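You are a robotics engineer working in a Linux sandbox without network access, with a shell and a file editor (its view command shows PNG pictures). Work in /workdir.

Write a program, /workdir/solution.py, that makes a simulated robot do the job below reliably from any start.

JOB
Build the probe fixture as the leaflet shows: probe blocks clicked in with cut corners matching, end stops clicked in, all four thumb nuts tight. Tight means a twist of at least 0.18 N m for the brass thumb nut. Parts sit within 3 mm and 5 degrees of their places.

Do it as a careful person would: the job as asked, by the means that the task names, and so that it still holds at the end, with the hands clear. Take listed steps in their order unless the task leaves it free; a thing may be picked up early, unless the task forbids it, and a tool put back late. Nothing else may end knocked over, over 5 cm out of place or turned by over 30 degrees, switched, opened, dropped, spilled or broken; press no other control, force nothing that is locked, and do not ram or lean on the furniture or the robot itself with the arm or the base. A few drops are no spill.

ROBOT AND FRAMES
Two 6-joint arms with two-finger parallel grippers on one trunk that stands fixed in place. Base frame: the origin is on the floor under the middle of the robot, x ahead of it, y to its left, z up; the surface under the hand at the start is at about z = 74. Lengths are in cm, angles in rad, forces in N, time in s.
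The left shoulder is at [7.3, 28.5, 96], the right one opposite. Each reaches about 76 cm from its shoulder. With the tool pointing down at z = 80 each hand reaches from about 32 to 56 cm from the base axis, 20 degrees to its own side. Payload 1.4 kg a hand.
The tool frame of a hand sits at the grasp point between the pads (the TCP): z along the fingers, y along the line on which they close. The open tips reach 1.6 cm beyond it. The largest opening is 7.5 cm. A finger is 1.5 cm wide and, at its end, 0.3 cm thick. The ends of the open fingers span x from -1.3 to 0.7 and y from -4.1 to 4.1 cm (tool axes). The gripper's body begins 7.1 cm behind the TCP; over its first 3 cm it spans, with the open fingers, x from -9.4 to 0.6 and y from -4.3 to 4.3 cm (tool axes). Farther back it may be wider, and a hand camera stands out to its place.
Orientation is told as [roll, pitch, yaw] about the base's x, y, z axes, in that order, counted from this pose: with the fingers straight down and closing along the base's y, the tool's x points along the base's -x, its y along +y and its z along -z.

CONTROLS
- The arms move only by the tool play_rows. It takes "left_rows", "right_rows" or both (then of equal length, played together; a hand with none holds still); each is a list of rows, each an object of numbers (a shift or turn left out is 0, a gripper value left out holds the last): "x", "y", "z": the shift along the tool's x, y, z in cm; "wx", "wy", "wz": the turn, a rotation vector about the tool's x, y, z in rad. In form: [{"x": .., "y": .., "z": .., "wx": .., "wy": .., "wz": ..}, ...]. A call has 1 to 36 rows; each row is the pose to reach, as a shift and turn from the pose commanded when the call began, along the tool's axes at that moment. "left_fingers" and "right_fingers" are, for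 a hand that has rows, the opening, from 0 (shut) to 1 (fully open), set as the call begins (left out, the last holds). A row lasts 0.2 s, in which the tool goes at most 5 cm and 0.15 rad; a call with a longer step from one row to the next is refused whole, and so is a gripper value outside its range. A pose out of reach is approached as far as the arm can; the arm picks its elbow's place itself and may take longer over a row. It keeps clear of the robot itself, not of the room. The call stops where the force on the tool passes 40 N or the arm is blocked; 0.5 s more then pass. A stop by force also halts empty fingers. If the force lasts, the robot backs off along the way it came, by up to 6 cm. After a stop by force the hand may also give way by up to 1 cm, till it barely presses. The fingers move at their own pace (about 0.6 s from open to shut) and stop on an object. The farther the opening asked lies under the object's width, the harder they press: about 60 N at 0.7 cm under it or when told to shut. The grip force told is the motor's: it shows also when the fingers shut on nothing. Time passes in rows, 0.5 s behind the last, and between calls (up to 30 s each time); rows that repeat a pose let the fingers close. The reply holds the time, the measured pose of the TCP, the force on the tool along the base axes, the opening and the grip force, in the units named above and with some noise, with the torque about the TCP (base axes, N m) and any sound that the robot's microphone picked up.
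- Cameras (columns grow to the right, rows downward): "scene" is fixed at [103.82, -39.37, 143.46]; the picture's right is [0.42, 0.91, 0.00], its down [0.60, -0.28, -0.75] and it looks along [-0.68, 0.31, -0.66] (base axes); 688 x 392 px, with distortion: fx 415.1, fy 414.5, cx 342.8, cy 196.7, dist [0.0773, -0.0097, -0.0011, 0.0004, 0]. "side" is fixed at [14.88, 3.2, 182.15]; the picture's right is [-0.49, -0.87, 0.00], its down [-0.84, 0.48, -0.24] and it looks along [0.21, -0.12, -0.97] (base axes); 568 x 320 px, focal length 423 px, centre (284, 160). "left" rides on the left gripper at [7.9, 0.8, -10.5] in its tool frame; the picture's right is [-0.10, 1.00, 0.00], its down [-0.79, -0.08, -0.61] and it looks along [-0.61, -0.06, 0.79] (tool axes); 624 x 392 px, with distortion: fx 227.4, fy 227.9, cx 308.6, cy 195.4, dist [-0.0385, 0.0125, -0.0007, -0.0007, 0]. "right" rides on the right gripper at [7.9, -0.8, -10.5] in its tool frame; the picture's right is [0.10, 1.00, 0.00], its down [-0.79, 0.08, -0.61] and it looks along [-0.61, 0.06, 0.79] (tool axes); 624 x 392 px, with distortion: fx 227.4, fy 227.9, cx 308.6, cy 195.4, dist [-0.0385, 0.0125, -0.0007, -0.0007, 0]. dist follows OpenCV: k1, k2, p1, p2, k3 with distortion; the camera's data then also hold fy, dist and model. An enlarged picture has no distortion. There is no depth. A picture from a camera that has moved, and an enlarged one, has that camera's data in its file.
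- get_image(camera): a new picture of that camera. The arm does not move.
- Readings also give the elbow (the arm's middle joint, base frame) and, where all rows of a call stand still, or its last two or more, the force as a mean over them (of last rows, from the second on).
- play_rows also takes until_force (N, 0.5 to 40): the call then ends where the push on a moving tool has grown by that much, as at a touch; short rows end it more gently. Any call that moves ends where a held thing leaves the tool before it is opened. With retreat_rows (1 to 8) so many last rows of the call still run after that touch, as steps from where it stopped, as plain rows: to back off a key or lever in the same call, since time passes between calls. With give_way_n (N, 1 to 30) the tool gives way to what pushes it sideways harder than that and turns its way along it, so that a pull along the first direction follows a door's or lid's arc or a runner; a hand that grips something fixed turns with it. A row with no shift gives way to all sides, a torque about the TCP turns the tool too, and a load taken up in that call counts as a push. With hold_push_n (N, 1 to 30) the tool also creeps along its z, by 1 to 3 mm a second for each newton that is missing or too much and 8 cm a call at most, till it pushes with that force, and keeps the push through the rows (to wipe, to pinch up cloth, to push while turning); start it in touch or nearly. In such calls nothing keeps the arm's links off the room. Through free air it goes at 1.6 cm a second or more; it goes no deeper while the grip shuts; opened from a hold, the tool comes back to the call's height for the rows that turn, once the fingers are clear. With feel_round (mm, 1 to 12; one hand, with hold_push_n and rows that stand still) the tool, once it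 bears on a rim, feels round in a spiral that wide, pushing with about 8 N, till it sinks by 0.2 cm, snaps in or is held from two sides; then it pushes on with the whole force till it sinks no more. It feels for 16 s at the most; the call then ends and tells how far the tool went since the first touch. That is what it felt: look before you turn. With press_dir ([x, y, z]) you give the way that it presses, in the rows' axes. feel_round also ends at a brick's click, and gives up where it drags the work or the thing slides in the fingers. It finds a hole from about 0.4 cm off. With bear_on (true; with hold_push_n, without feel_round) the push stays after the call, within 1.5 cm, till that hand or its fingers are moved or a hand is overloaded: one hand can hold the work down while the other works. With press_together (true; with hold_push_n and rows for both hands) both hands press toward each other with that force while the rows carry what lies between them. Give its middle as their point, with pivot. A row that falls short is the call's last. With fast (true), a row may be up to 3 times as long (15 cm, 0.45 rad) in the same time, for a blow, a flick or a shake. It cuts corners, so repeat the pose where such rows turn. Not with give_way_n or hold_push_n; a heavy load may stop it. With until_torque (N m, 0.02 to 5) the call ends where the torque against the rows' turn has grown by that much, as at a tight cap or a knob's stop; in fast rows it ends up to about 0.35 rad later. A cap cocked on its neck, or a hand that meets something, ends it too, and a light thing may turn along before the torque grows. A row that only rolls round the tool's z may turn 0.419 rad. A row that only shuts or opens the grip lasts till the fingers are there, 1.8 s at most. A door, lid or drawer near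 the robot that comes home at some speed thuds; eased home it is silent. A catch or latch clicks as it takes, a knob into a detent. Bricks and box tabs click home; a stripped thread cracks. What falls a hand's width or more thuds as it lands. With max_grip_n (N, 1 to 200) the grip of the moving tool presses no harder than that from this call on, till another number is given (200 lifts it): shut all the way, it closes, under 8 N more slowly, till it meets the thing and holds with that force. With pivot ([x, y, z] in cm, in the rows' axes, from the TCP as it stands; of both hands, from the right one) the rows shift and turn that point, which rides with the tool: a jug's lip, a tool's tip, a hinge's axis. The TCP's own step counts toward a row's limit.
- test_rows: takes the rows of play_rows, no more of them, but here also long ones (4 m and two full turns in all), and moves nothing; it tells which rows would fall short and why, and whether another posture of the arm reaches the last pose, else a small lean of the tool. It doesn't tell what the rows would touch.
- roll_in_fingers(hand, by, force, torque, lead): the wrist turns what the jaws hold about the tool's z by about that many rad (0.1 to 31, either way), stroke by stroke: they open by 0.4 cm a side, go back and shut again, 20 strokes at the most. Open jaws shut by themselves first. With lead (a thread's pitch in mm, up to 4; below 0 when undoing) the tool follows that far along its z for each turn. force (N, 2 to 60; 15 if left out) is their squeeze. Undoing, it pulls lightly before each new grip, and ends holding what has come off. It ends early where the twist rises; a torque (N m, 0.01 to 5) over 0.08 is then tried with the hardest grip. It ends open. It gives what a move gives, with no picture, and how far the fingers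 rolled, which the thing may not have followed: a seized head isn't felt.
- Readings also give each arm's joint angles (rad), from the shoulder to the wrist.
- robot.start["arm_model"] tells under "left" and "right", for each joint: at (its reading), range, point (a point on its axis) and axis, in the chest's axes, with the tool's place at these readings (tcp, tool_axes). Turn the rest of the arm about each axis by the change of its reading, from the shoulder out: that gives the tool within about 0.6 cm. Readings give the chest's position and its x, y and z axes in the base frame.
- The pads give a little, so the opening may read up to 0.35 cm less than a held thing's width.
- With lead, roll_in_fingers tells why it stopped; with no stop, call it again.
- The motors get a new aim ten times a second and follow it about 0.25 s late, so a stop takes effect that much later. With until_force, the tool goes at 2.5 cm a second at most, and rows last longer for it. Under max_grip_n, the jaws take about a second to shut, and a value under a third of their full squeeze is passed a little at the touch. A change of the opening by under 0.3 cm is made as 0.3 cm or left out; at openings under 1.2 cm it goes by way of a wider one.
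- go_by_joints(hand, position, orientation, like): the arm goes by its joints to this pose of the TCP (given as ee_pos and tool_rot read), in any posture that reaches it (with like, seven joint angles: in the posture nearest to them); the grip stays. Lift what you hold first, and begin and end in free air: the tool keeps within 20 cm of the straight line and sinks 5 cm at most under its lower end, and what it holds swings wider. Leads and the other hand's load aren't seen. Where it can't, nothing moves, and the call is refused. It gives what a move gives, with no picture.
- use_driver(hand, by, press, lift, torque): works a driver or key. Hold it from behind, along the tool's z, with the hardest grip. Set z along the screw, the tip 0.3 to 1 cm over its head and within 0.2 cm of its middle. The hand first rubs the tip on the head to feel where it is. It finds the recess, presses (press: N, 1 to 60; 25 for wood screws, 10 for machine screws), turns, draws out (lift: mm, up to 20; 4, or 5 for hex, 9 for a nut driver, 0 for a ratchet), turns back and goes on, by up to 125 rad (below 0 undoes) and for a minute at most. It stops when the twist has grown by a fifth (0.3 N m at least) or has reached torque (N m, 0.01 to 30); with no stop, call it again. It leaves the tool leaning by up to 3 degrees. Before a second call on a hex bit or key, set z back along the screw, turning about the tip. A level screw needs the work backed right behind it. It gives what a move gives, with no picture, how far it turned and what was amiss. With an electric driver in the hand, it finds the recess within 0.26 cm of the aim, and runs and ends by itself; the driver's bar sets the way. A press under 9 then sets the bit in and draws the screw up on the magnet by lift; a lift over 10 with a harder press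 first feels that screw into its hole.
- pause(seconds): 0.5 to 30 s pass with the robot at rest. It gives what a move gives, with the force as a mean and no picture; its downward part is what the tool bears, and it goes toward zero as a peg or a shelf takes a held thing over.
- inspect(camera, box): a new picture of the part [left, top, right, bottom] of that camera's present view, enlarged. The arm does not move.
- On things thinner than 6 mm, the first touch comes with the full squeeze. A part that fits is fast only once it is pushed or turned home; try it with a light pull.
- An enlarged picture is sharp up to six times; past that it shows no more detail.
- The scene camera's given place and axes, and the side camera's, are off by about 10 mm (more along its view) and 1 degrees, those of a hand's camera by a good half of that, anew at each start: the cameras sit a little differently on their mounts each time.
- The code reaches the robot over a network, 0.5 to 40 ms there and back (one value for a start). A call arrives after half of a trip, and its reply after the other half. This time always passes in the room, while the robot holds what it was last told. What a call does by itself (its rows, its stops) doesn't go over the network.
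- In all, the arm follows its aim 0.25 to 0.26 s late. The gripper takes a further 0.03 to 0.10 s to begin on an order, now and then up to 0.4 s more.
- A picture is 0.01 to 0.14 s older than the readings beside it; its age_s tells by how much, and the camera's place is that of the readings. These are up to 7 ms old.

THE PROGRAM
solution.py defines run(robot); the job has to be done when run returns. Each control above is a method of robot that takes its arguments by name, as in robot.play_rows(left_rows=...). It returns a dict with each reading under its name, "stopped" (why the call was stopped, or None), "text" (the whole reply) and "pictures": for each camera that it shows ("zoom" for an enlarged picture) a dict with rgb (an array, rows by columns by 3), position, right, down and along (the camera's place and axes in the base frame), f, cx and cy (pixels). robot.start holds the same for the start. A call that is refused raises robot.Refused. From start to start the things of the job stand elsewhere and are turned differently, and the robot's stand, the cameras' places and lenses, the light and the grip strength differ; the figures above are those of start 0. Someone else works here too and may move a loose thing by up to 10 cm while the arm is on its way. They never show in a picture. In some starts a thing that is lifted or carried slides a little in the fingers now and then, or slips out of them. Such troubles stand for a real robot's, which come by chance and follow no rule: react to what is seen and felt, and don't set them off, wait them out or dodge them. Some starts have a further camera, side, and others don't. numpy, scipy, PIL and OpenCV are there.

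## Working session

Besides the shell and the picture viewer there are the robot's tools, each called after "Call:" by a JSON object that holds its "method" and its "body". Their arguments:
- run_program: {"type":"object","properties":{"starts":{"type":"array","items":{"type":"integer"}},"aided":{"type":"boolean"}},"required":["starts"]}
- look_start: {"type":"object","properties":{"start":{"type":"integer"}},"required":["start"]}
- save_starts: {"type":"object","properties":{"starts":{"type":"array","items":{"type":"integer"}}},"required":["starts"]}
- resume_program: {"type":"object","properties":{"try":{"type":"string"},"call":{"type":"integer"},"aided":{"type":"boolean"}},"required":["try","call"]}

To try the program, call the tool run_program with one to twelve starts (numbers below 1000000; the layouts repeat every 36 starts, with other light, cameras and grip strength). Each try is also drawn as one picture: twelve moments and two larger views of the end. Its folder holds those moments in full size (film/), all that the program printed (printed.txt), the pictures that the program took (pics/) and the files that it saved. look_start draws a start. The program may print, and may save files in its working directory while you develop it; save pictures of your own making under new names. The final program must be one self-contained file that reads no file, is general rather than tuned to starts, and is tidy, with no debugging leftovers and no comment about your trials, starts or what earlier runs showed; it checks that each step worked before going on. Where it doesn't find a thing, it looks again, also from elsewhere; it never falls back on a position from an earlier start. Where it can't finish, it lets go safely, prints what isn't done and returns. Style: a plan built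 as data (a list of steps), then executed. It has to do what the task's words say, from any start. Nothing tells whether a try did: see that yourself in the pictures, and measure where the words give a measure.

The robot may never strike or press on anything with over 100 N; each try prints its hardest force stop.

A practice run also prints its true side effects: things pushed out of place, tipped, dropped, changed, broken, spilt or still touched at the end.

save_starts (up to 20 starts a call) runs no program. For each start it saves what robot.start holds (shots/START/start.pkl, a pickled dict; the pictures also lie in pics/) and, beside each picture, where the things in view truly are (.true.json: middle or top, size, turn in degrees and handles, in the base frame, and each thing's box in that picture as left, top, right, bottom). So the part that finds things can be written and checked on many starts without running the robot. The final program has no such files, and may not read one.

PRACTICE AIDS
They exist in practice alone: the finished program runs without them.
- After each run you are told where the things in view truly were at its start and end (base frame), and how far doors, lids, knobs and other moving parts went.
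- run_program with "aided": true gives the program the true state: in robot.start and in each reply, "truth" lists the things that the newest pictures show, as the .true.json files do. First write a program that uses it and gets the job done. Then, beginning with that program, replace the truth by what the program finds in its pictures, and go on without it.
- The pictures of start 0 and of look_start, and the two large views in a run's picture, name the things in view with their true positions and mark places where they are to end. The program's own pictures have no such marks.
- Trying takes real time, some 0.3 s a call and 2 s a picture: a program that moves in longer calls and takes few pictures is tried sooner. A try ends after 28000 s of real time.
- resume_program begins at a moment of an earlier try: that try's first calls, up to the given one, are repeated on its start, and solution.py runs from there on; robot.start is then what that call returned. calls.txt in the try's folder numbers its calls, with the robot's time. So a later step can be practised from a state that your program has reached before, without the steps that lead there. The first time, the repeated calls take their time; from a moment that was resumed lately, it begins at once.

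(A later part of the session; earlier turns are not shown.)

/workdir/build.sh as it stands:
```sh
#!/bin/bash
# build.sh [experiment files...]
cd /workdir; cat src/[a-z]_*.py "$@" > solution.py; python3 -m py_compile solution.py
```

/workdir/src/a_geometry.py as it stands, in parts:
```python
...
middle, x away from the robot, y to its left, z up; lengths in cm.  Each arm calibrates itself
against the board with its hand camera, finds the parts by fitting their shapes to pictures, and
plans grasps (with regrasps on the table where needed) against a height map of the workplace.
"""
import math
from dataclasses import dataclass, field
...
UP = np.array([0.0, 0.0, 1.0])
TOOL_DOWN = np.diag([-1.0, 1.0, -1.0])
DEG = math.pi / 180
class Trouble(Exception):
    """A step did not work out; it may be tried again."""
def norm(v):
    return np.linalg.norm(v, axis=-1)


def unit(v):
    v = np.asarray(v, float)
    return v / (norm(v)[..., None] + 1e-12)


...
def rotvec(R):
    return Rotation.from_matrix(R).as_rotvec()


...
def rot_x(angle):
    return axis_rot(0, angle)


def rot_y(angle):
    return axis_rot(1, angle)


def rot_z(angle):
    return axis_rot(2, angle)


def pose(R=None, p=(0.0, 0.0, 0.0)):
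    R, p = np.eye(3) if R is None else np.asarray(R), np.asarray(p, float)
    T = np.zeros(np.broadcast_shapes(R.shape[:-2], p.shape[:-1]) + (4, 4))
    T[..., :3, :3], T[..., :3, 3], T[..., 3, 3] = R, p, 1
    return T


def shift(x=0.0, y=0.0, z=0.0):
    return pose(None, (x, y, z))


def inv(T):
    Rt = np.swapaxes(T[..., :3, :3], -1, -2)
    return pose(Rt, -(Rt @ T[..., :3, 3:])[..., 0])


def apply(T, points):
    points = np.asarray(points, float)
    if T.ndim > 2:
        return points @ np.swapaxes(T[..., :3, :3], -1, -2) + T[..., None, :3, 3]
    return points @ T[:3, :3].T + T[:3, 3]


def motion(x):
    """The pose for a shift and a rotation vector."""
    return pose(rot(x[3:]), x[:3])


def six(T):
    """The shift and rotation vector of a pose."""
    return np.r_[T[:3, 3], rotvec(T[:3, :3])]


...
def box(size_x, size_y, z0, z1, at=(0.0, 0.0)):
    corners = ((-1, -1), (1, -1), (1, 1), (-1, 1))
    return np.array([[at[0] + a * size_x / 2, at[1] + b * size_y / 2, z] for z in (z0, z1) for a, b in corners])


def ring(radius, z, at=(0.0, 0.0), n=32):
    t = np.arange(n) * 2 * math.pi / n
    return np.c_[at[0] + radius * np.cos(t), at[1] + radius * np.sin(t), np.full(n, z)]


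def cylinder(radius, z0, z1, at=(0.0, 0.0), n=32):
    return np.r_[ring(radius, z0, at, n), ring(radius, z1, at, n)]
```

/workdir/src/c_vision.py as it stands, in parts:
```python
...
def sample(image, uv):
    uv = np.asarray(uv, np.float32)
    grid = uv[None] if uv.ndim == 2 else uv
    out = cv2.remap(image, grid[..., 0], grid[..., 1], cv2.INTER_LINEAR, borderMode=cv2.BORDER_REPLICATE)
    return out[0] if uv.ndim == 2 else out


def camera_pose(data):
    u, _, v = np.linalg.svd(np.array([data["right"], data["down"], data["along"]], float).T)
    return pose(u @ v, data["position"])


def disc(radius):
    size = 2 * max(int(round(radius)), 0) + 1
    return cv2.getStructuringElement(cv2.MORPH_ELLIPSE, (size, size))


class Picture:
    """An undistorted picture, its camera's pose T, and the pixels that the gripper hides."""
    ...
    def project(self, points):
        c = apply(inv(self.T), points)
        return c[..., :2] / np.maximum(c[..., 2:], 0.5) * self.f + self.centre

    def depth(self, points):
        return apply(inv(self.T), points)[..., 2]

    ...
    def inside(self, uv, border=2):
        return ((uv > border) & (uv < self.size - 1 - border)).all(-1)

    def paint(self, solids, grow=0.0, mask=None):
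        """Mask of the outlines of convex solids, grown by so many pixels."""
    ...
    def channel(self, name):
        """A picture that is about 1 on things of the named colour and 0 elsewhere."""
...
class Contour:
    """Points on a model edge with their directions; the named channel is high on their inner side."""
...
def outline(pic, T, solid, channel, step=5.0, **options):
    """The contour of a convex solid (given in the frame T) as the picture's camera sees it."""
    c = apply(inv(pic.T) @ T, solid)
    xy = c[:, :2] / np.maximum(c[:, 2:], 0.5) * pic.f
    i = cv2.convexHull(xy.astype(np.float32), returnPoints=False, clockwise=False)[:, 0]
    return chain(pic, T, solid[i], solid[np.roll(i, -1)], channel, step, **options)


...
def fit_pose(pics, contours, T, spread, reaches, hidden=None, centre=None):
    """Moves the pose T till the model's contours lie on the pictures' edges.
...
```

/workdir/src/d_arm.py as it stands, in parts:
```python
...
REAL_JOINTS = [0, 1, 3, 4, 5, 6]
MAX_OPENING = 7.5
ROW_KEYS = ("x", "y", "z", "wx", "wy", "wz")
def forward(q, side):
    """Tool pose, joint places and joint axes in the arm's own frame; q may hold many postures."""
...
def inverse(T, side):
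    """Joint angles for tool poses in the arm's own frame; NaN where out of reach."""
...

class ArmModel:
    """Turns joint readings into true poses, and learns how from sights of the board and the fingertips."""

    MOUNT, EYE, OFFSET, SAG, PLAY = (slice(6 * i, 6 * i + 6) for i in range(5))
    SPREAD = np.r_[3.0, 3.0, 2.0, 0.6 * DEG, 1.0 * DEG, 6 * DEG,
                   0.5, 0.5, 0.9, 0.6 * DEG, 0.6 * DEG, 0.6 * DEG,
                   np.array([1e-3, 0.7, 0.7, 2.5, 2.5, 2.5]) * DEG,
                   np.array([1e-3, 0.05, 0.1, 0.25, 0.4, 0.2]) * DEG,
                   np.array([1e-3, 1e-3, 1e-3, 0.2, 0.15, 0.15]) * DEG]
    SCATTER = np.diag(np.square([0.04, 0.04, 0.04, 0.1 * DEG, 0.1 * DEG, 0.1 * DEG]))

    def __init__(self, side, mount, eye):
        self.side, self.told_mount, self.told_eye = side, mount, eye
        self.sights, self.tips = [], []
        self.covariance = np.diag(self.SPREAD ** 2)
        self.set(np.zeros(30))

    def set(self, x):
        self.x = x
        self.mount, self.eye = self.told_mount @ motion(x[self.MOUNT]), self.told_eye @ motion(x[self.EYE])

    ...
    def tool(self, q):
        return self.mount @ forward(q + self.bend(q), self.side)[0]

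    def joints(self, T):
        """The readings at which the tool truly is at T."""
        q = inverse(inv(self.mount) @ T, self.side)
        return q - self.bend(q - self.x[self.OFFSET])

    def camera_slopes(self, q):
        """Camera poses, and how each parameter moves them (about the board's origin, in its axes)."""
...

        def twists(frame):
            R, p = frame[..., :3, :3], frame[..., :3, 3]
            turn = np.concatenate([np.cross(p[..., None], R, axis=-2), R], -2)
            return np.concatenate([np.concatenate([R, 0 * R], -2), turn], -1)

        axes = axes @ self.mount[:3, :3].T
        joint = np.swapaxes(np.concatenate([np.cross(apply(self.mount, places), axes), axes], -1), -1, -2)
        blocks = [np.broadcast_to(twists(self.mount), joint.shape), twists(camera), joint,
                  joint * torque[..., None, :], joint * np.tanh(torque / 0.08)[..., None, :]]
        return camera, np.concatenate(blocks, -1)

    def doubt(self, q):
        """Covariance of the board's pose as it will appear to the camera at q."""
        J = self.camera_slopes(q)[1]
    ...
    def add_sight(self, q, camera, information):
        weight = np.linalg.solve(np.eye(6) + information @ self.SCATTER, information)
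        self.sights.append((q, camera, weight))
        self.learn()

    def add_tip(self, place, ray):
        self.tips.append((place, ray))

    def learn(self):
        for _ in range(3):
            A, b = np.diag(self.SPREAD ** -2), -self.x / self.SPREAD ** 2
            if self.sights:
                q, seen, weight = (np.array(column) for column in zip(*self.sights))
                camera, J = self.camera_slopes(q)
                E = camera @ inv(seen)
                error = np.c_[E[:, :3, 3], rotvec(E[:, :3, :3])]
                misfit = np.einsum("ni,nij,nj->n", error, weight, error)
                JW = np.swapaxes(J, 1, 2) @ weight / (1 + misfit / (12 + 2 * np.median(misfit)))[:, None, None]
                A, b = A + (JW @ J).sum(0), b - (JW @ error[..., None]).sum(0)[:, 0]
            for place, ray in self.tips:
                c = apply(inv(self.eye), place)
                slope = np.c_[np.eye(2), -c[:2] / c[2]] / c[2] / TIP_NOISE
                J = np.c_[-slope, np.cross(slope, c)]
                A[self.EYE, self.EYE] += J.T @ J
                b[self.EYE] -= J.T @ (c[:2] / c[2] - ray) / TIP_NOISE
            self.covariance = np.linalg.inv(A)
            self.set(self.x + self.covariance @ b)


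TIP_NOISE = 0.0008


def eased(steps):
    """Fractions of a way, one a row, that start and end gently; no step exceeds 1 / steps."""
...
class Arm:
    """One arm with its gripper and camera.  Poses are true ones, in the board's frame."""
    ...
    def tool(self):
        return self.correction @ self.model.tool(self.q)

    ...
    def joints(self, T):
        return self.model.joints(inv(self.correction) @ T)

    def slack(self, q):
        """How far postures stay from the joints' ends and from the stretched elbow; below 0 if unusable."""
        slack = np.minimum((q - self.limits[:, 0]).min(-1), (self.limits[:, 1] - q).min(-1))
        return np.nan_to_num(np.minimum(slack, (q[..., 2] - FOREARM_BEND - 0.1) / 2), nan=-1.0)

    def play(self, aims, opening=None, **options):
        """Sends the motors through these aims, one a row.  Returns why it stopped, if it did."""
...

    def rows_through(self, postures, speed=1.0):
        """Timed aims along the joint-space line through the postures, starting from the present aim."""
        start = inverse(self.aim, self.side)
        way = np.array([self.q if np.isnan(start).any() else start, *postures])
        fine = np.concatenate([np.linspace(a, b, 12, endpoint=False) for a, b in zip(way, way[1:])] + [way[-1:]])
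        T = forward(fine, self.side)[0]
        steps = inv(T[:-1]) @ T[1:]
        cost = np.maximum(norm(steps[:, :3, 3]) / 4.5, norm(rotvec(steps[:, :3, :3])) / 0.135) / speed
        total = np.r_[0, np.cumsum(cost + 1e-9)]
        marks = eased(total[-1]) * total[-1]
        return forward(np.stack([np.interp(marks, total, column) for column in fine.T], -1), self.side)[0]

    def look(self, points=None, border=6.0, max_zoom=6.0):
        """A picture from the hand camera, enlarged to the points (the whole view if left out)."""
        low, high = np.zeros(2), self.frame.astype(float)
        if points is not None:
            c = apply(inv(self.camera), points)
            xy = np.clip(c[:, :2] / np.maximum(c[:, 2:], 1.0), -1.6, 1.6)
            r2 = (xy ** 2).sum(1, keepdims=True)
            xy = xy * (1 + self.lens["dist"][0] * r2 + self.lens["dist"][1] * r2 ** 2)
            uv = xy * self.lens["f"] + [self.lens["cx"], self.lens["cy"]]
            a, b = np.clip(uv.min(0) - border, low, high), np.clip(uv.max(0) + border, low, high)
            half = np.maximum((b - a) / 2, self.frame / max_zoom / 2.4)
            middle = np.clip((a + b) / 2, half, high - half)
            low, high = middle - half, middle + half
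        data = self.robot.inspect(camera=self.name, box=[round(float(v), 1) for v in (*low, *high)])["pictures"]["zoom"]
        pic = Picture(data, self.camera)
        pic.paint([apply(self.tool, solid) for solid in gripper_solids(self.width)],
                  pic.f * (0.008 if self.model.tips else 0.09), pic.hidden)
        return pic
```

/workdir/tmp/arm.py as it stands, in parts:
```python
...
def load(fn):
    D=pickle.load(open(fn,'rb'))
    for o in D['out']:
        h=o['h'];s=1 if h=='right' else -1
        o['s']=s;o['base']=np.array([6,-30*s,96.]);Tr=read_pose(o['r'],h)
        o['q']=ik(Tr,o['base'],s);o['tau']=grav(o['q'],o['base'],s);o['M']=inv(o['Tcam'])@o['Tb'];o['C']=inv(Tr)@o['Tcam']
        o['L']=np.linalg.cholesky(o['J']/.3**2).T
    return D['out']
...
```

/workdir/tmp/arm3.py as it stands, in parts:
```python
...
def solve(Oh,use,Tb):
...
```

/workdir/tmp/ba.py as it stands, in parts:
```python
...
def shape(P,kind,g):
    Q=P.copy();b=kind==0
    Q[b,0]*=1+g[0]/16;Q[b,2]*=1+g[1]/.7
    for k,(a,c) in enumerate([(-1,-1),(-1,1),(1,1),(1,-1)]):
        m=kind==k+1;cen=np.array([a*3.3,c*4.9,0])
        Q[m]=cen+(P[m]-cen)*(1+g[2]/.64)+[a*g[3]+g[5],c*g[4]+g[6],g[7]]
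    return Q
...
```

```bash
cd /workdir && python3 - <<'E'
import re
s=open('src/d_arm.py').read()
# fingers are fitted as a whole pose instead of single tips
s=s.replace('''    def add_tip(self, place, ray):
        self.tips.append((place, ray))
''','''    def add_fingers(self, fit):
        """Takes in the tool's pose as fitted in the camera's frame."""
        self.fingers.append(fit)
        self.learn()
''')
s=s.replace('''            for place, ray in self.tips:
                c = apply(inv(self.eye), place)
                slope = np.c_[np.eye(2), -c[:2] / c[2]] / c[2] / TIP_NOISE
                J = np.c_[-slope, np.cross(slope, c)]
                A[self.EYE, self.EYE] += J.T @ J
                b[self.EYE] -= J.T @ (c[:2] / c[2] - ray) / TIP_NOISE
''','''            for fit in self.fingers:
                J, weight = twists(self.eye), softened(fit.information, self.FINGER_SCATTER)
                A[self.EYE, self.EYE] += J.T @ weight @ J
                b[self.EYE] -= J.T @ weight @ six(self.eye @ fit.T)
''')
s=s.replace('''

TIP_NOISE = 0.0008
''','')
s=s.replace('self.sights, self.tips = [], []','self.sights, self.fingers = [], []').replace('self.model.tips','self.model.fingers')
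s=s.replace('''
        def twists(frame):
            R, p = frame[..., :3, :3], frame[..., :3, 3]
            turn = np.concatenate([np.cross(p[..., None], R, axis=-2), R], -2)
            return np.concatenate([np.concatenate([R, 0 * R], -2), turn], -1)

''','')
s=s.replace('''        weight = np.linalg.solve(np.eye(6) + information @ self.SCATTER, information)
        self.sights.append((q, camera, weight))
''','''        self.sights.append((q, camera, softened(information, self.SCATTER)))
''')
s=s.replace('''class ArmModel:''','''def twists(frame):
    """Matrix that turns a small motion in a frame's own axes into the same motion in the outer ones."""
    R, p = frame[..., :3, :3], frame[..., :3, 3]
    turn = np.concatenate([np.cross(p[..., None], R, axis=-2), R], -2)
    return np.concatenate([np.concatenate([R, 0 * R], -2), turn], -1)


def softened(information, scatter):
    """The information that is left of a measurement with this much scatter on top."""
    return np.linalg.solve(np.eye(6) + information @ scatter, information)


class ArmModel:''')
s=s.replace('''    SCATTER = np.diag(np.square([0.04, 0.04, 0.04, 0.1 * DEG, 0.1 * DEG, 0.1 * DEG]))
''','''    SCATTER = np.diag(np.square([0.04, 0.04, 0.04, 0.1 * DEG, 0.1 * DEG, 0.1 * DEG]))
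    FINGER_SCATTER = np.diag(np.square([0.02, 0.02, 0.03, 0.2 * DEG, 0.5 * DEG, 0.2 * DEG]))
''')
s=s.replace("SPREAD = np.r_[3.0, 3.0, 2.0, 0.6 * DEG, 1.0 * DEG, 6 * DEG,","SPREAD = np.r_[3.0, 3.0, 1.5, 0.6 * DEG, 1.0 * DEG, 6 * DEG,")
a=s.index('    def rows_through(');b=s.index('    def look(')
s=s[:a]+'''    def aims_through(self, postures, speed=1.0):
        """Timed aims that take the joints through the postures; they lead each joint by its friction."""
        way = np.array([self.q, *postures])
        fine = np.concatenate([np.linspace(a, b, 8, endpoint=False) for a, b in zip(way, way[1:])] + [way[-1:]])
        T = forward(fine, self.side)[0]
        steps = inv(T[:-1]) @ T[1:]
        cost = np.maximum(norm(steps[:, :3, 3]) / 3.9, norm(rotvec(steps[:, :3, :3])) / 0.12) / speed
        total = np.r_[0, np.cumsum(cost + 1e-9)]
        marks = eased(total[-1]) * total[-1]
        rows = np.stack([np.interp(marks, total, column) for column in fine.T], -1)
        lead = np.clip(np.nan_to_num(inverse(self.aim, self.side) - self.q), -4 * FRICTION, 4 * FRICTION)
        bound, aims = np.maximum(FRICTION, np.abs(lead)), []
        low, high = np.where(lead < 0, -bound, -FRICTION), np.where(lead > 0, bound, FRICTION)
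        for row, step in zip(rows, np.diff(rows, axis=0, prepend=self.q[None])):
            fade = np.exp(-np.abs(step).max() / 0.15)
            low, high = -FRICTION + (low + FRICTION) * fade, FRICTION + (high - FRICTION) * fade
            lead = np.clip(lead + 5 * step, low, high)
            aims.append(row + lead)
        return forward(np.array(aims), self.side)[0]

    def line(self, T, start=None):
        """Postures along the straight way of the tool to T."""
        start = self.tool if start is None else start
        way = six(inv(start) @ T)
        n = int(max(norm(way[:3]) / 1.5, norm(way[3:]) / 0.1)) + 1
        return self.joints(np.array([start @ motion(way * (k + 1) / n) for k in range(n)]))

    def follow(self, postures, speed=1.0, **options):
        if (self.slack(np.array(postures)) < 0).any():
            raise Trouble("the way is out of reach")
        return self.play(self.aims_through(postures, speed), **options)

    def miss(self, T, point=(0.0, 0.0, 0.0)):
        """How far a point of the tool is from where the pose T has it, and the angle between the poses."""
        return apply(self.tool, point) - apply(T, point), norm(six(inv(T) @ self.tool)[3:])

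    def settle(self, T, within=0.1, point=(0.0, 0.0, 0.0), tries=5):
        """Corrects the tool's pose in free air till it is near enough to T."""
        for _ in range(tries):
            away, angle = self.miss(T, point)
            if norm(away * [1, 1, 0.5]) < within and angle < 12 * DEG * within:
                return
            self.follow([self.joints(T)])

'''+s[b:]
s=s.replace('MAX_OPENING = 7.5','FRICTION = np.array([0.15, 0.33, 0.2, 0.2, 0.27, 0.27]) * DEG\nMAX_OPENING = 7.5')
open('src/d_arm.py','w').write(s)

s=open('src/c_vision.py').read()
s=s.replace('''def disc(radius):''','''def straightened(data):
    """A camera's picture without the distortion of its lens."""
    K = np.array([[data["f"], 0, data["cx"] - 0.5], [0, data["f"], data["cy"] - 0.5], [0, 0, 1]])
    return {**data, "rgb": cv2.undistort(data["rgb"], K, np.array(data.get("dist", np.zeros(5)), float))}


def disc(radius):''')
open('src/c_vision.py','w').write(s)
E
cat > src/e_room.py <<'E'


# ---------------------------------------------------------------- the workplace and free moves

@dataclass(eq=False)
class Thing:
    """Something in the workplace: convex solids in its own frame, and that frame's pose."""
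    name: str
    solids: list
    T: np.ndarray = None

    def placed(self):
        return [apply(self.T, solid) for solid in self.solids]

    def distance(self, points):
        """From points to the boxes (or, for round solids, cylinders) around the solids."""
        local, least = apply(inv(self.T), points), np.inf
        for solid in self.solids:
            low, high = solid.min(0), solid.max(0)
            half, p = (high - low) / 2, np.abs(local - (low + high) / 2)
            if len(solid) > 24:
                p = np.stack([norm(p[..., :2]) - half[0], p[..., 2] - half[2]], -1)
            else:
                p = p - half
            least = np.minimum(least, norm(np.maximum(p, 0)) + np.minimum(p.max(-1), 0))
        return least


def clearance(things, tools, width, load=None, cap=2.5, table=True):
    """Least gap between the things and the gripper (with a load's points) at each of the tool poses."""
    points, radii = gripper_points(width)
    if load is not None:
        points, radii = np.r_[points, load], np.r_[radii, np.zeros(len(load))]
    world = apply(tools.reshape(-1, 4, 4), points)
    bottoms = world[..., 2] - radii
    gaps = np.minimum(bottoms, cap) if table else np.full(bottoms.shape, cap)
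    low, high = (world - radii[:, None]).min(1) - cap, (world + radii[:, None]).max(1) + cap
    for thing in things:
        corners = np.concatenate(thing.placed())
        a, b = corners.min(0), corners.max(0)
        rows, columns = np.nonzero(((low < b) & (high > a)).all(1)[:, None] & (bottoms < b[2] + cap))
        near = ((np.abs(world[rows, columns, :2] - (a + b)[:2] / 2) - (b - a)[:2] / 2).max(-1) < cap + radii[columns])
        rows, columns = rows[near], columns[near]
        gaps[rows, columns] = np.minimum(gaps[rows, columns], thing.distance(world[rows, columns]) - radii[columns])
    return gaps.min(1).reshape(tools.shape[:-2])


def raised(arm, T, rise):
    """A posture above the pose T, drawn toward the shoulder as far as the reach asks for."""
    inward = unit((arm.model.mount[:3, 3] - T[:3, 3]) * [1, 1, 0])
    q = arm.joints(np.array([shift(*(UP * rise + inward * rise * k)) @ T for k in (0, 0.3, 0.6, 1, 1.5, -0.4)]))
    return q[np.argmax(arm.slack(q) > 0.02)]


def route(arm, things, T, width, load=None, start=None):
    """Postures of a free way to the pose T, from where the arm is or from the pose `start`."""
    start = arm.tool if start is None else start
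    first, last = arm.joints(start), arm.joints(T)
    ends = np.maximum(clearance(things, np.array([start, T]), width, load), 0)
    best = (-0.25, None)
    for up, down in ((0, 0), (3, 0), (0, 3), (3, 3), (7, 2), (2, 7), (7, 7), (12, 4), (4, 12), (12, 12), (18, 18)):
        way = [first] + [raised(arm, P, rise) for P, rise in ((start, up), (T, down)) if rise] + [last]
        if (arm.slack(np.array(way[1:])) < 0).any():
            continue
        counts = [int(np.abs(b - a).max() / 0.035) + 3 for a, b in zip(way, way[1:])]
        tools = arm.model.tool(np.concatenate([np.linspace(a, b, n) for a, b, n in zip(way, way[1:], counts)]))
        tools = arm.correction @ tools
        steps = inv(tools[:-1]) @ tools[1:]
        gone = np.r_[0, np.cumsum(norm(steps[:, :3, 3]) + 5 * norm(rotvec(steps[:, :3, :3])))]
        need = np.minimum(np.minimum(ends[0] + 0.12 * gone, ends[1] + 0.12 * (gone[-1] - gone)), 2.0)
        spare = (clearance(things, tools, width, load) - need).min()
        if spare > -0.05:
            return way[1:]
        best = max(best, (spare, way[1:]), key=lambda option: option[0])
    if best[1] is None:
        raise Trouble("no free way found")
    return best[1]


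def tool_turn(yaw, pitch=0.0, roll=0.0):
    """The tool's axes; with a pitch above 0 the fingers point away from the camera's side."""
    return rot_z(yaw) @ rot_y(-np.asarray(pitch)) @ rot_x(roll) @ TOOL_DOWN


def viewpoints(arm, things, target, near, far, rng, margin=2.5, n=1500, load=None):
    """Free tool poses, and their postures, from which the camera sees the target above the fingers."""
    heading = math.atan2(*(target - arm.model.mount[:3, 3])[1::-1])
    R = tool_turn(heading + rng.uniform(-2, 2, n), rng.normal(0.1, 0.4, n), rng.normal(0, 0.3, n))
    rays = unit(np.c_[rng.uniform(-0.6, 0.6, n), rng.uniform(-0.5, -0.17, n), np.ones(n)])
    seen_at = apply(arm.model.eye, rays * rng.uniform(near, far, (n, 1)))
    T = pose(R, target - (R @ seen_at[..., None])[..., 0])
    q = arm.joints(T)
    keep = np.flatnonzero((arm.slack(q) > 0.12) & (T[:, 2, 3] > margin + 1))[:300]
    keep = keep[clearance(things, T[keep], max(arm.width, 3.0), load, margin + 0.1) > margin]
    return T[keep], q[keep]
E
cat > src/b_shapes.py <<'E'


# ---------------------------------------------------------------- shapes of the kit and the gripper

TABLE_HEIGHT = 74.0
BOARD_TOP = 1.6
BOARD = box(16.0, 23.0, BOARD_TOP - 0.6, BOARD_TOP)
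DOTS = [(-3.3, -4.9), (-3.3, 4.9), (3.3, -4.9), (3.3, 4.9)]
POSTS = [(-5.8, -9.2), (5.8, 9.2), (-5.8, 9.2), (5.8, -9.2)]
POST_TOP = 5.8

# A finger's sections from its end back: z, rear x, front x, thickness.
FINGER = np.array([[1.6, -0.9, 0.65, 0.3], [0.0, -2.55, 0.65, 0.55], [-2.0, -4.6, 0.65, 0.9],
                   [-4.1, -7.4, 0.65, 1.6], [-4.7, -9.55, 0.65, 1.9], [-7.1, -9.55, 0.65, 2.25]])


def finger_solid(width, side, sections):
    return np.array([[x, side * (width / 2 + t), z] for z, rear, front, thick in sections
                     for x in (rear, front) for t in (0, thick)])


def gripper_solids(width):
    """Convex pieces of the gripper in the tool's frame."""
    fingers = [finger_solid(width, side, FINGER[i:i + 2]) for side in (-1, 1) for i in range(len(FINGER) - 1)]
    return fingers + [box(10.4, max(8.8, width + 4.6), -9.0, -5.9, (-4.4, 0))]


@functools.lru_cache(maxsize=64)
def gripper_points(width):
    """Balls (places and radii, in the tool's frame) that stand for the gripper, its camera and the wrist."""
    balls = []
    for z in (1.6, 1.3, 1.0, 0.65, 0.3, -0.1, -0.6, -1.2, -1.9, -2.7, -3.7, -4.8, -6.0):
        rear, front, thick = (np.interp(-z, -FINGER[:, 0], column) for column in FINGER[:, 1:].T)
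        radius = 0.0 if z > 0.5 else thick / 2
        xs = np.linspace(rear + radius, front - radius, int((front - rear) / max(0.35, 0.8 * thick)) + 2)
        balls += [(x, side * (width / 2 + t), z, radius) for x in xs for side in (-1, 1)
                  for t in {radius, thick - radius}]
    balls += [(x, y, -7.4, 1.5) for x in np.linspace(-8.4, -0.5, 5) for y in np.linspace(-3.4, 3.4, 5)]
    balls += [(-4.4, 0, z, radius) for z, radius in ((-11, 3.4), (-14, 3.6), (-17, 4.2), (-20.5, 4.4), (-24, 4.4))]
    balls += [(8.7, y, -11.4, 1.9) for y in (-0.8, 0.8)] + [(x, 0, -12.8, 1.9) for x in (0.5, 3.0, 5.5)]
    balls = np.array(balls)
    return balls[:, :3], balls[:, 3]
E
sed -i 's/^import math$/import functools\nimport math/' src/a_geometry.py
cat > src/f_board.py <<'E'


# ---------------------------------------------------------------- finding the board, calibrating the arms

def top_view(pic, channel, z, xs, ys):
    """A picture's channel laid onto a level grid, and where on the grid the picture shows anything."""
    grid = np.stack(np.meshgrid(xs, ys, [z], indexing="ij"), -1)[:, :, 0]
    uv = pic.project(grid)
    seen = pic.inside(uv) & (pic.depth(grid) > 4) & (sample(pic.hidden, uv) == 0)
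    return sample(pic.channel(channel), uv), seen


def spot_board(pics, z, middle, span):
    """Where near a middle the pictures show a patch of the board's colour and size, and how well."""
    cell = 0.5
    xs, ys = (m + np.arange(-span - 15, span + 15, cell) for m in middle)
    patch = np.full((int(21 / cell) + 1, int(28 / cell) + 1), -1.0, np.float32)
    patch[5:-5, 5:-5] = 1
    score = 0
    for pic in pics:
        value, seen = top_view(pic, "board", z, xs, ys)
        score = score + cv2.filter2D(((value - 0.3) * seen).astype(np.float32), -1, patch / patch.size)
    i, j = np.unravel_index(score[30:-30, 30:-30].argmax(), score[30:-30, 30:-30].shape)
    return np.array([xs[i + 30], ys[j + 30]]), score[i + 30, j + 30]


def board_contours(pic, T):
    dots = [outline(pic, T, ring(0.66, BOARD_TOP + 0.04, at), "light", 2.5, max_reach=3, least=0.1) for at in DOTS]
    return [outline(pic, T, BOARD, "board")] + dots


def sight_board(arm, things, pic=None):
    """Fits the board in a new picture and lets the arm learn from it.  Returns the picture, or None."""
    arm.correction = np.eye(4)
    pic = pic or arm.look(BOARD, 10 if len(arm.model.sights) > 3 else 200)
    doubt = arm.model.doubt(arm.q)
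    distance = max(pic.depth(np.zeros(3)), 12.0)
    blur = math.sqrt(np.trace(doubt[:3, :3]) + 100 * np.trace(doubt[3:, 3:]))
    start = np.eye(4)
    if blur > 1.5:
        start = shift(*spot_board([pic], BOARD_TOP, (0, 0), 8)[0])
    widest = np.clip((3 * min(blur, 0.7) + 0.3) * pic.f / distance, 5, 40)
    hidden = pic.paint([solid for thing in things for solid in thing.placed() if solid[:, 2].max() > BOARD_TOP + 0.1
                        and thing.name not in ("leaflet", "shelf")], pic.f / distance * min(blur + 0.1, 0.5), pic.hidden.copy())
    fit = fit_pose([pic], board_contours, start, np.linalg.inv(9 * doubt), [*np.geomspace(widest, 2.5, 5), 2, 2],
                   [hidden], np.eye(4))
    log("board", arm.name, round(blur, 2), round(fit.matched, 2), fit.count, (six(fit.T) * [10, 10, 10, 57, 57, 57]).round(1))
    if fit.matched < 0.6 or fit.count < 50:
        return None
    pic.T = inv(fit.T) @ pic.T
    arm.model.add_sight(arm.q, pic.T, fit.information)
    return pic


def sight_fingers(arm):
    """Fits the fingers' ends in a new picture, which tells the arm how its camera is mounted."""
    ends = [finger_solid(arm.width, side, FINGER[:3]) for side in (-1, 1)]

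    def contours(pic, T):
        whole = [outline(pic, T, solid, "dark", least=0.25) for solid in ends]
        return [Contour(c.points[c.points[:, 2] > -1.0], c.directions[c.points[:, 2] > -1.0], "dark", least=0.25)
                for c in whole]

    pic = arm.look(apply(arm.tool, np.concatenate([finger_solid(arm.width, s, FINGER[:2]) for s in (-1, 1)])), 25)
    pic.T, pic.hidden = np.eye(4), 0 * pic.hidden
    spread = [0.6, 0.6, 0.9, DEG, DEG, DEG]
    widest = pic.f * (0.012 if arm.model.fingers else 0.075)
    fit = fit_pose([pic], contours, inv(arm.model.eye), spread, [*np.geomspace(widest, 2.5, 6), 2, 2])
    log("fingers", arm.name, arm.width, round(fit.matched, 2), fit.count, (six(arm.model.eye @ fit.T) * [10, 10, 10, 57, 57, 57]).round(1))
    if fit.matched > 0.5 and fit.count > 30:
        arm.model.add_fingers(fit)
        return True
    return False


def calibrate(arm, things, rng, count):
    """Looks at the board from postures that tell the most about the arm, till it has so many sights."""
    model = arm.model
    typical = np.diag(np.square([0.1, 0.1, 0.1, 0.25 * DEG, 0.25 * DEG, 0.15 * DEG]))
    for _ in range(2 * count):
        if len(model.sights) >= count:
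            return
        early = len(model.sights) < 2
        tools, q = viewpoints(arm, things, BOARD_TOP * UP, 28 if early else 21, 38, rng, 6.0 if early else 3.0)
        cameras = tools @ model.eye
        corners = apply(inv(cameras), BOARD)
        slopes = corners[..., :2] / np.maximum(corners[..., 2:], 1.0)
        shown = ((np.abs(slopes[..., 0]) < 1.3) & (slopes[..., 1] > -0.82) & (slopes[..., 1] < 0.1)).mean(-1)
        steep = unit(cameras[:, :3, 3])[:, 2]
        J = model.camera_slopes(q)[1]
        gain = np.linalg.slogdet(J @ model.covariance @ np.swapaxes(J, 1, 2) + typical)[1] - np.linalg.slogdet(typical)[1]
        worth = (1 if early else gain) / (2 + np.abs(q - arm.q).max(-1)) * shown ** 2 * (steep > (0.8 if early else 0.55))
        arm.follow(route(arm, things, tools[np.argmax(worth)], arm.width))
        sight_board(arm, things)
    raise Trouble("the board could not be seen well enough")
E
cat > exp/dev.py <<'E'


import pickle, time, os, sys, traceback
np.set_printoptions(precision=2, suppress=True, linewidth=200)
_LOG = open('log.txt', 'a', buffering=1)
class Rec:
    """records calls for offline replay"""
    def __init__(s, robot):
        s._r = robot; s.start = robot.start; s.Refused = robot.Refused; s.n = 0; s.t = robot.start.get('t', 0)
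        s._f = open('rec.pkl', 'wb'); s._dump(('start', {}, robot.start)); s.npic = 0
    def _dump(s, item):
        name, kw, r = item
        if isinstance(r, dict):
            r = dict(r); r['pictures'] = {k: {**v, 'rgb': cv2.imencode('.png', v['rgb'])[1]} for k, v in (r.get('pictures') or {}).items()}
        pickle.dump((name, kw, r), s._f); s._f.flush()
    def __getattr__(s, name):
        def call(**kw):
            s.n += 1
            try: r = getattr(s._r, name)(**kw)
            except s.Refused as e:
                s._dump((name, kw, str(e))); raise
            s._dump((name, kw, r)); s.t = r.get('t', s.t)
            return r
        return call
_ROBOT = [None]
def log(*a):
    r = _ROBOT[0]
    print(f'[{r.n} {r.t:.0f}s]' if r else '', *a, file=_LOG)
def dev(robot):
    _ROBOT[0] = robot if hasattr(robot, 'npic') else Rec(robot)
    return _ROBOT[0]
def keep(name, obj):
    pickle.dump(obj, open(name + '.pkl', 'wb'))
def packpic(p, **kw):
    return dict(rgb=p.rgb, f=p.f, cx=p.centre[0] + .5, cy=p.centre[1] + .5, T=p.T, **kw)
E
cat > lib.py <<'E'
"""offline helpers: exec(open('lib.py').read())"""
import glob,pickle,sys,os,json
for _f in sorted(glob.glob('/workdir/src/[a-z]_*.py')):exec(compile(open(_f).read(),_f,'exec'))
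np.set_printoptions(precision=2,suppress=True,linewidth=200)
def log(*a):print(*a)
def records(d):
    f=open(d+'/rec.pkl','rb')
    while True:
        try:n,kw,r=pickle.load(f)
        except Exception:return
        yield n,kw,r
def decode(r):
    if isinstance(r,dict):r={**r,'pictures':{k:{**v,'rgb':cv2.imdecode(v['rgb'],1)} for k,v in r['pictures'].items()}}
    return r
def save(img,name='/workdir/tmp/a.png'):cv2.imwrite(name,np.ascontiguousarray(img[...,::-1]))
def tile(imgs,cols,scale=1):
    imgs=[cv2.resize(i,None,fx=scale,fy=scale,interpolation=cv2.INTER_AREA if scale<1 else cv2.INTER_CUBIC) for i in imgs]
    h=max(i.shape[0] for i in imgs);w=max(i.shape[1] for i in imgs)
    out=np.zeros((h*((len(imgs)+cols-1)//cols),w*cols,3),np.uint8)
    for k,i in enumerate(imgs):out[k//cols*h:k//cols*h+i.shape[0],k%cols*w:k%cols*w+i.shape[1]]=i
    return out
def draw(img,pic,solids,col=(255,0,255),s=1):
    for so in solids:
        uv=(np.clip(pic.project(so),-3000,3000)+.5)*s-.5
        cv2.polylines(img,[cv2.convexHull((uv*16).astype(np.int32))],True,col,1,cv2.LINE_AA,4)
    return img
def label(img,t):
    cv2.putText(img,str(t),(4,16),0,.5,(0,0,0),3);cv2.putText(img,str(t),(4,16),0,.5,(255,255,0),1);return img
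def unpack(d):return Picture(d,d['T'])
E
OMP_NUM_THREADS=1 python3 - <<'E'
exec(open('lib.py').read())
ims=[]
for s in list(range(36))+[38,39,43,46,52,58,62,1000,1001,5002,77777,123456]:
    st=pickle.load(open(f'shots/{s}/start.pkl','rb'))
    pics={k:Picture(straightened(v),camera_pose(v)) for k,v in st['pictures'].items()}
    r=[spot_board([pics[k] for k in ks if k in pics],75.6,(48,4),18) for ks in (['scene'],['scene','left','right'],list(pics))]
    print(s,*[f'{a} {b:.2f}' for a,b in r],end=' | ' if s%2==0 else '\n')
E
```

```text
0 [45.  -4.5] 0.53 [45. -2.] 1.08 [45.  -0.5] 1.20 | 1 [55.5 -0.5] 0.54 [55.5 -1.5] 1.06 [55.5 -1.5] 1.53
2 [44.5  8.5] 0.52 [44.5  7.5] 1.23 [44.5  8. ] 1.64 | 3 [43. 14.] 0.51 [43. 15.] 1.11 [43.  14.5] 1.34
4 [53.   1.5] 0.51 [56.5  2. ] 1.14 [56.  2.] 1.32 | 5 [44. -8.] 0.50 [44.5 -8.5] 1.31 [44. -8.] 1.64
6 [46.  0.] 0.52 [46.  -0.5] 1.18 [46. -1.] 1.27 | 7 [48.  -6.5] 0.51 [44.5 -8.5] 1.03 [44.5 -8.5] 1.12
8 [44. -1.] 0.51 [44.5 -1. ] 1.26 [44.5 -1. ] 1.72 | 9 [54. -8.] 0.48 [53.5 -8. ] 0.84 [54.  -6.5] 1.21
10 [50.5  1. ] 0.50 [50.5  2. ] 1.18 [50.5  2. ] 1.42 | 11 [55.  9.] 0.48 [56.   9.5] 1.16 [55.5  9.5] 1.50
12 [54.5 -3.5] 0.52 [54.5 -3.5] 0.91 [54.5 -3. ] 1.20 | 13 [54. -1.] 0.52 [54. -1.] 1.36 [54. -1.] 1.67
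14 [45.5  3. ] 0.50 [45.  3.] 1.28 [45.  3.] 1.72 | 15 [50.  10.5] 0.44 [49.  10.5] 0.92 [49.5 11. ] 1.27
16 [47.5 11. ] 0.51 [47.5 11. ] 1.12 [47.5 11. ] 1.12 | 17 [50.  8.] 0.40 [50.  5.] 1.03 [50.   6.5] 1.49
18 [42.5 16. ] 0.49 [43.  14.5] 0.86 [44. 12.] 1.31 | 19 [49.   2.5] 0.52 [51.  3.] 1.10 [49.5  2.5] 1.45
20 [51. -5.] 0.50 [51.  -3.5] 1.04 [51.  -3.5] 1.41 | 21 [37.  -2.5] 0.50 [40. -4.] 1.13 [40. -4.] 1.46
22 [51.   2.5] 0.51 [50.5  2.5] 1.31 [50.5  2.5] 1.60 | 23 [38.  9.] 0.52 [39.5  8.5] 1.33 [39.5  8.5] 1.33
24 [50.   9.5] 0.52 [50.  9.] 1.03 [50.5  8.5] 1.13 | 25 [54.5  7.5] 0.39 [53.   8.5] 0.75 [54.  8.] 1.07
26 [45.   6.5] 0.52 [45.5  5.5] 1.22 [45.5  5.5] 1.52 | 27 [45.  -1.5] 0.53 [45.  -1.5] 1.23 [45.  -1.5] 1.69
28 [41.  13.5] 0.51 [40.5 13.5] 1.09 [40. 13.] 1.49 | 29 [49.5 -2. ] 0.50 [49.5 -2. ] 1.12 [50. -2.] 1.49
30 [39.5  4.5] 0.50 [39.5  1.5] 1.04 [39.5  2. ] 1.08 | 31 [38.5  7. ] 0.52 [39.  9.] 1.08 [39.  9.] 1.27
32 [58.  14.5] 0.53 [60.5 14. ] 1.06 [60.  13.5] 1.30 | 33 [39. 10.] 0.50 [40.5 10. ] 1.10 [40.5  9.5] 1.46
34 [50. -4.] 0.52 [49.5 -2. ] 1.28 [49.5 -2.5] 1.32 | 35 [43.  4.] 0.51 [44.  0.] 1.01 [44.5  0. ] 1.22
38 [46.5  7. ] 0.52 [45.  7.] 1.21 [45.5  7. ] 1.54 | 39 [39.  15.5] 0.49 [38.  15.5] 0.94 [38.5 14.5] 1.07
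43 [45.5 -6.5] 0.49 [45. -7.] 1.25 [45. -7.] 1.28
46 [49.  2.] 0.50 [49.5  2.5] 1.06 [49.5  2. ] 1.51 | 52 [50. 15.] 0.50 [52.5 14.5] 1.08 [50.5 14. ] 1.45 | 58 [50.  5.] 0.51 [50.   3.5] 1.29 [50.  2.] 1.39 | 62 [43.5  9. ] 0.53 [44.   5.5] 1.05 [44.  6.] 1.36 | 1000 [39.5 12.5] 0.50 [39.5 12.5] 1.11 [39.5 13. ] 1.27 | 1001 [50.5 -2. ] 0.52 [50.5 -2. ] 0.98 [50. -3.] 1.41
5002 [49.   0.5] 0.53 [49. -1.] 1.17 [49.5 -1.5] 1.40 | 77777 [48.  8.] 0.51 [48.  8.] 1.02 [48.5  8. ] 1.09
123456 [55. -2.] 0.52 [55. -2.] 0.85 [55.5 -2. ] 1.20 | 
```

```bash
cd /workdir && cat > exp/common.py <<'E'

def setup(robot, names=('right', 'left'), count=10):
    start = robot.start
    pics = [Picture(straightened(v), camera_pose(v)) for v in start['pictures'].values()]
    xy, score = spot_board(pics, TABLE_HEIGHT + BOARD_TOP, (48, 4), 18)
    W = inv(shift(*xy, TABLE_HEIGHT))
    arms = {n: Arm(robot, n, W) for n in ('left', 'right')}
    rng = np.random.default_rng(0)
    shelf = Thing('shelf', [box(26, 84, 84, 93)], W)
    things = [Thing('board', [box(16, 23, 0, BOARD_TOP)] + [cylinder(.4, 0, POST_TOP, at) for at in POSTS], np.eye(4)),
              Thing('leaflet', [box(8, 48, 0, 31, (4, 0))], pose(rot_y(30 * DEG), (14.5, 1, 0))), shelf,
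              Thing('clutter', [box(60, 130, 0, 3.5)], np.eye(4))]
    def park(a):
        T = a.model.mount @ pose(tool_turn(-a.side * .6), (24, -a.side * 16, 100 - a.root[2, 3]))
        a.follow([a.joints(T)])
    park(arms['left' if names[0] == 'right' else 'right'])
    for n in names:
        a = arms[n]
        calibrate(a, things[1:3] + [Thing('leaflet', things[3].solids, np.eye(4))], rng, 2)
        log('calibrated 2')
        calibrate(a, things, rng, count)
        T = a.model.mount @ pose(tool_turn(0), (36, -a.side * 20, 84 - a.root[2, 3]))
        a.follow(route(a, things, T, 7.5))
        sight_fingers(a); a.play([a.aim] * 2, opening=2.0); sight_fingers(a); a.play([a.aim] * 2, opening=7.5)
        log(n, a.model.x.reshape(5, 6) * np.array([[1, 1, 1, 57.3, 57.3, 57.3]] * 2 + [[57.3] * 6] * 3))
        if n != names[-1]:
            park(a)
            o = arms[names[-1]]
            o.model.told_mount = a.model.mount @ inv(a.root) @ o.root; o.model.set(o.model.x)
    return arms, things, rng, park

def view_from(a, things, X, az, el, near, far, rng):
    T, q = (np.concatenate(c) for c in zip(*[viewpoints(a, things, X, near, far, rng, 1.5) for _ in range(5)]))
    v = unit((T @ a.model.eye)[:, :3, 3] - X)
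    return T[np.argmax(v @ [math.cos(az) * math.cos(el), math.sin(az) * math.cos(el), math.sin(el)])]
E
cat > exp/meas.py <<'E'

def run(robot):
    robot = dev(robot)
    arms, things, rng, park = setup(robot, ('left', 'right'))
    a = arms['right']; out = []
    things[3] = Thing('leaflet', [box(60, 130, 0, 2.0)], np.eye(4))
    for az, el in [(3.14, 1.5), (3.14, .6), (-1.57, .55), (1.57, .9), (-2.3, .8), (0, 1.0)]:
        a.follow(route(a, things, view_from(a, things, UP * 2, az, el, 20, 24, rng), 7.5))
        p = sight_board(a, things[:3])
        if p is None: continue
        out.append(packpic(p, what='board'))
        for what, pts in [('sockets', box(10, 8, 1.6, 2.5)), ('socket', box(4, 4, 1.6, 2.5, (-3.3, -1.95)))] + [('post', box(2, 2, 1.6, 6, at)) for at in POSTS[::3]]:
            z = a.look(pts); z.T = p.T; out.append(packpic(z, what=what))
    for az, el in [(3.14, 1.5), (3.14, .7), (-1.57, .7), (1.57, .8)]:
        a.follow(route(a, things, view_from(a, things, np.array([-2, -26, 1]), az, el, 24, 28, rng), 7.5))
        out.append(packpic(a.look(box(26, 26, 0, 2, (-2, -26))), what='tray'))
        for at in [(-8, -20), (-8, -31), (4, -20), (4, -31)]:
            out.append(packpic(a.look(box(12, 12, 0, 2, at)), what='trayq'))
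    keep('meas', out)
E
./build.sh exp/dev.py exp/common.py exp/meas.py
```

```text
(no output)
```

Call:
{"method": "run_program", "body": {"starts": [21,3]}}

```text
start 21: the program crashed; ended at 4 s after 3 calls; force stops 0; side effects: none; picture: runs/012_start21/film.png
truly, at the start (base frame, cm): white floating plate middle [37.6, 28.2, 75.3], turned 6.0 degrees; steel spring middle [62.2, -31.2, 75.3], turned -172.0 degrees; steel spring middle [55.8, -30.3, 75.3], turned -112.0 degrees; steel spring middle [26.2, -8.8, 75.3], turned -50.0 degrees; steel spring middle [27.8, -47.1, 75.3], turned -31.0 degrees; red probe block middle [46.0, -32.3, 76.3], turned -90.0 degrees; yellow probe block middle [23.2, -0.1, 75.5], turned -102.0 degrees; blue probe block middle [46.0, -26.8, 76.3], turned -90.0 degrees; green probe block middle [33.3, -47.3, 75.5], turned -35.0 degrees; brass thumb nut middle [27.1, -14.7, 75.0], turned -72.0 degrees; orange end stop middle [40.2, -21.3, 75.8], turned -90.0 degrees; brass thumb nut middle [32.5, -25.9, 75.7], turned 122.0 degrees; orange end stop middle [40.2, -26.8, 75.8], turned -90.0 degrees; brass thumb nut middle [29.8, -32.3, 75.7], turned -90.0 degrees; orange end stop middle [40.2, -32.3, 75.8], turned -90.0 degrees; brass thumb nut middle [41.3, -50.0, 75.0], turned 70.0 degrees
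truly, at the end (base frame, cm): white floating plate middle [37.6, 28.2, 75.3], turned 6.0 degrees; steel spring middle [62.2, -31.2, 75.3], turned -172.0 degrees; steel spring middle [55.8, -30.3, 75.3], turned -112.0 degrees; steel spring middle [26.2, -8.8, 75.3], turned -50.0 degrees; steel spring middle [27.8, -47.1, 75.3], turned -31.0 degrees; red probe block middle [46.0, -32.3, 76.3], turned -90.0 degrees; yellow probe block middle [23.2, -0.1, 75.5], turned -102.0 degrees; blue probe block middle [46.0, -26.8, 76.3], turned -90.0 degrees; green probe block middle [33.3, -47.3, 75.5], turned -35.0 degrees; brass thumb nut middle [27.1, -14.7, 75.0], turned -72.0 degrees; orange end stop middle [40.2, -21.3, 75.8], turned -90.0 degrees; brass thumb nut middle [32.5, -25.9, 75.7], turned 122.0 degrees; orange end stop middle [40.2, -26.8, 75.8], turned -90.0 degrees; brass thumb nut middle [29.8, -32.3, 75.7], turned -90.0 degrees; orange end stop middle [40.2, -32.3, 75.8], turned -90.0 degrees; brass thumb nut middle [41.3, -50.0, 75.0], turned 70.0 degrees
Traceback (most recent call last):
  File "solution.py", line 939, in run
    arms, things, rng, park = setup(robot, ('left', 'right'))
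                              ~~~~~^^^^^^^^^^^^^^^^^^^^^^^^^^
  File "solution.py", line 919, in setup
    calibrate(a, things[1:3] + [Thing('leaflet', things[3].solids, np.eye(4))], rng, 2)
    ~~~~~~~~~^^^^^^^^^^^^^^^^^^^^^^^^^^^^^^^^^^^^^^^^^^^^^^^^^^^^^^^^^^^^^^^^^^^^^^^^^^
  File "solution.py", line 864, in calibrate
    sight_board(arm, things)
    ~~~~~~~~~~~^^^^^^^^^^^^^
  File "solution.py", line 817, in sight_board
    log("board", arm.name, round(blur, 2), round(fit.matched, 2), fit.count, (six(fit.T) * [10, 10, 10, 57, 57, 57]).round(1))
    ~~~^^^^^^^^^^^^^^^^^^^^^^^^^^^^^^^^^^^^^^^^^^^^^^^^^^^^^^^^^^^^^^^^^^^^^^^^^^^^^^^^^^^^^^^^^^^^^^^^^^^^^^^^^^^^^^^^^^^^^^^
  File "solution.py", line 893, in log
    print(f'[{r.n} {r.t:.0f}s]' if r else '', *a, file=_LOG)
                   ^^^^^^^^^
TypeError: unsupported format string passed to function.__format__

start 3: the program crashed; ended at 5 s after 3 calls; force stops 0; side effects: none; picture: runs/012_start3/film.png
truly, at the start (base frame, cm): white floating plate middle [41.0, 41.5, 75.3], turned 84.0 degrees; steel spring middle [59.2, -21.2, 75.3], turned 49.0 degrees; steel spring middle [51.4, -11.5, 74.7], turned -97.0 degrees; steel spring middle [27.6, 17.6, 75.3], turned -67.0 degrees; steel spring middle [51.8, 16.0, 75.3], turned -49.0 degrees; red probe block middle [46.6, -16.6, 76.3], turned -92.0 degrees; yellow probe block middle [51.6, -2.7, 75.5], turned -66.0 degrees; blue probe block middle [46.7, -11.1, 76.3], turned -92.0 degrees; green probe block middle [39.5, -29.4, 75.5], turned -113.0 degrees; brass thumb nut middle [23.8, 1.1, 75.0], turned 167.0 degrees; orange end stop middle [41.1, -5.4, 75.8], turned -92.0 degrees; brass thumb nut middle [35.7, -12.1, 75.8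], turned 29.0 degrees; orange end stop middle [40.9, -10.9, 75.8], turned -92.0 degrees; brass thumb nut middle [30.4, -16.1, 75.7], turned -92.0 degrees; orange end stop middle [40.8, -16.4, 75.8], turned -92.0 degrees; brass thumb nut middle [23.2, -29.0, 75.0], turned -111.0 degrees
truly, at the end (base frame, cm): white floating plate middle [41.0, 41.5, 75.3], turned 84.0 degrees; steel spring middle [59.2, -21.2, 75.3], turned 49.0 degrees; steel spring middle [51.4, -11.5, 74.7], turned -97.0 degrees; steel spring middle [27.6, 17.6, 75.3], turned -67.0 degrees; steel spring middle [51.8, 16.0, 75.3], turned -49.0 degrees; red probe block middle [46.6, -16.6, 76.3], turned -92.0 degrees; yellow probe block middle [51.6, -2.7, 75.5], turned -66.0 degrees; blue probe block middle [46.7, -11.1, 76.3], turned -92.0 degrees; green probe block middle [39.5, -29.4, 75.5], turned -113.0 degrees; brass thumb nut middle [23.8, 1.1, 75.0], turned 167.0 degrees; orange end stop middle [41.1, -5.4, 75.8], turned -92.0 degrees; brass thumb nut middle [35.7, -12.1, 75.8], turned 29.0 degrees; orange end stop middle [40.9, -10.9, 75.8], turned -92.0 degrees; brass thumb nut middle [30.4, -16.1, 75.7], turned -92.0 degrees; orange end stop middle [40.8, -16.4, 75.8], turned -92.0 degrees; brass thumb nut middle [23.2, -29.0, 75.0], turned -111.0 degrees
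Traceback (most recent call last):
  File "solution.py", line 939, in run
    arms, things, rng, park = setup(robot, ('left', 'right'))
                              ~~~~~^^^^^^^^^^^^^^^^^^^^^^^^^^
  File "solution.py", line 919, in setup
    calibrate(a, things[1:3] + [Thing('leaflet', things[3].solids, np.eye(4))], rng, 2)
    ~~~~~~~~~^^^^^^^^^^^^^^^^^^^^^^^^^^^^^^^^^^^^^^^^^^^^^^^^^^^^^^^^^^^^^^^^^^^^^^^^^^
  File "solution.py", line 864, in calibrate
    sight_board(arm, things)
    ~~~~~~~~~~~^^^^^^^^^^^^^
  File "solution.py", line 817, in sight_board
    log("board", arm.name, round(blur, 2), round(fit.matched, 2), fit.count, (six(fit.T) * [10, 10, 10, 57, 57, 57]).round(1))
    ~~~^^^^^^^^^^^^^^^^^^^^^^^^^^^^^^^^^^^^^^^^^^^^^^^^^^^^^^^^^^^^^^^^^^^^^^^^^^^^^^^^^^^^^^^^^^^^^^^^^^^^^^^^^^^^^^^^^^^^^^^
  File "solution.py", line 893, in log
    print(f'[{r.n} {r.t:.0f}s]' if r else '', *a, file=_LOG)
                   ^^^^^^^^^
TypeError: unsupported format string passed to function.__format__
```

```bash
cd /workdir && sed -i "s/robot if hasattr(robot, 'npic') else Rec(robot)/robot if 'npic' in vars(robot) else Rec(robot)/" exp/dev.py && cat > exp/tail.py <<'E'

_run = run
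def run(robot):
    try:
        _run(robot)
    except Exception:
        print(traceback.format_exc()[-900:])
E
./build.sh exp/dev.py exp/common.py exp/meas.py exp/tail.py
```

```text
(no output)
```

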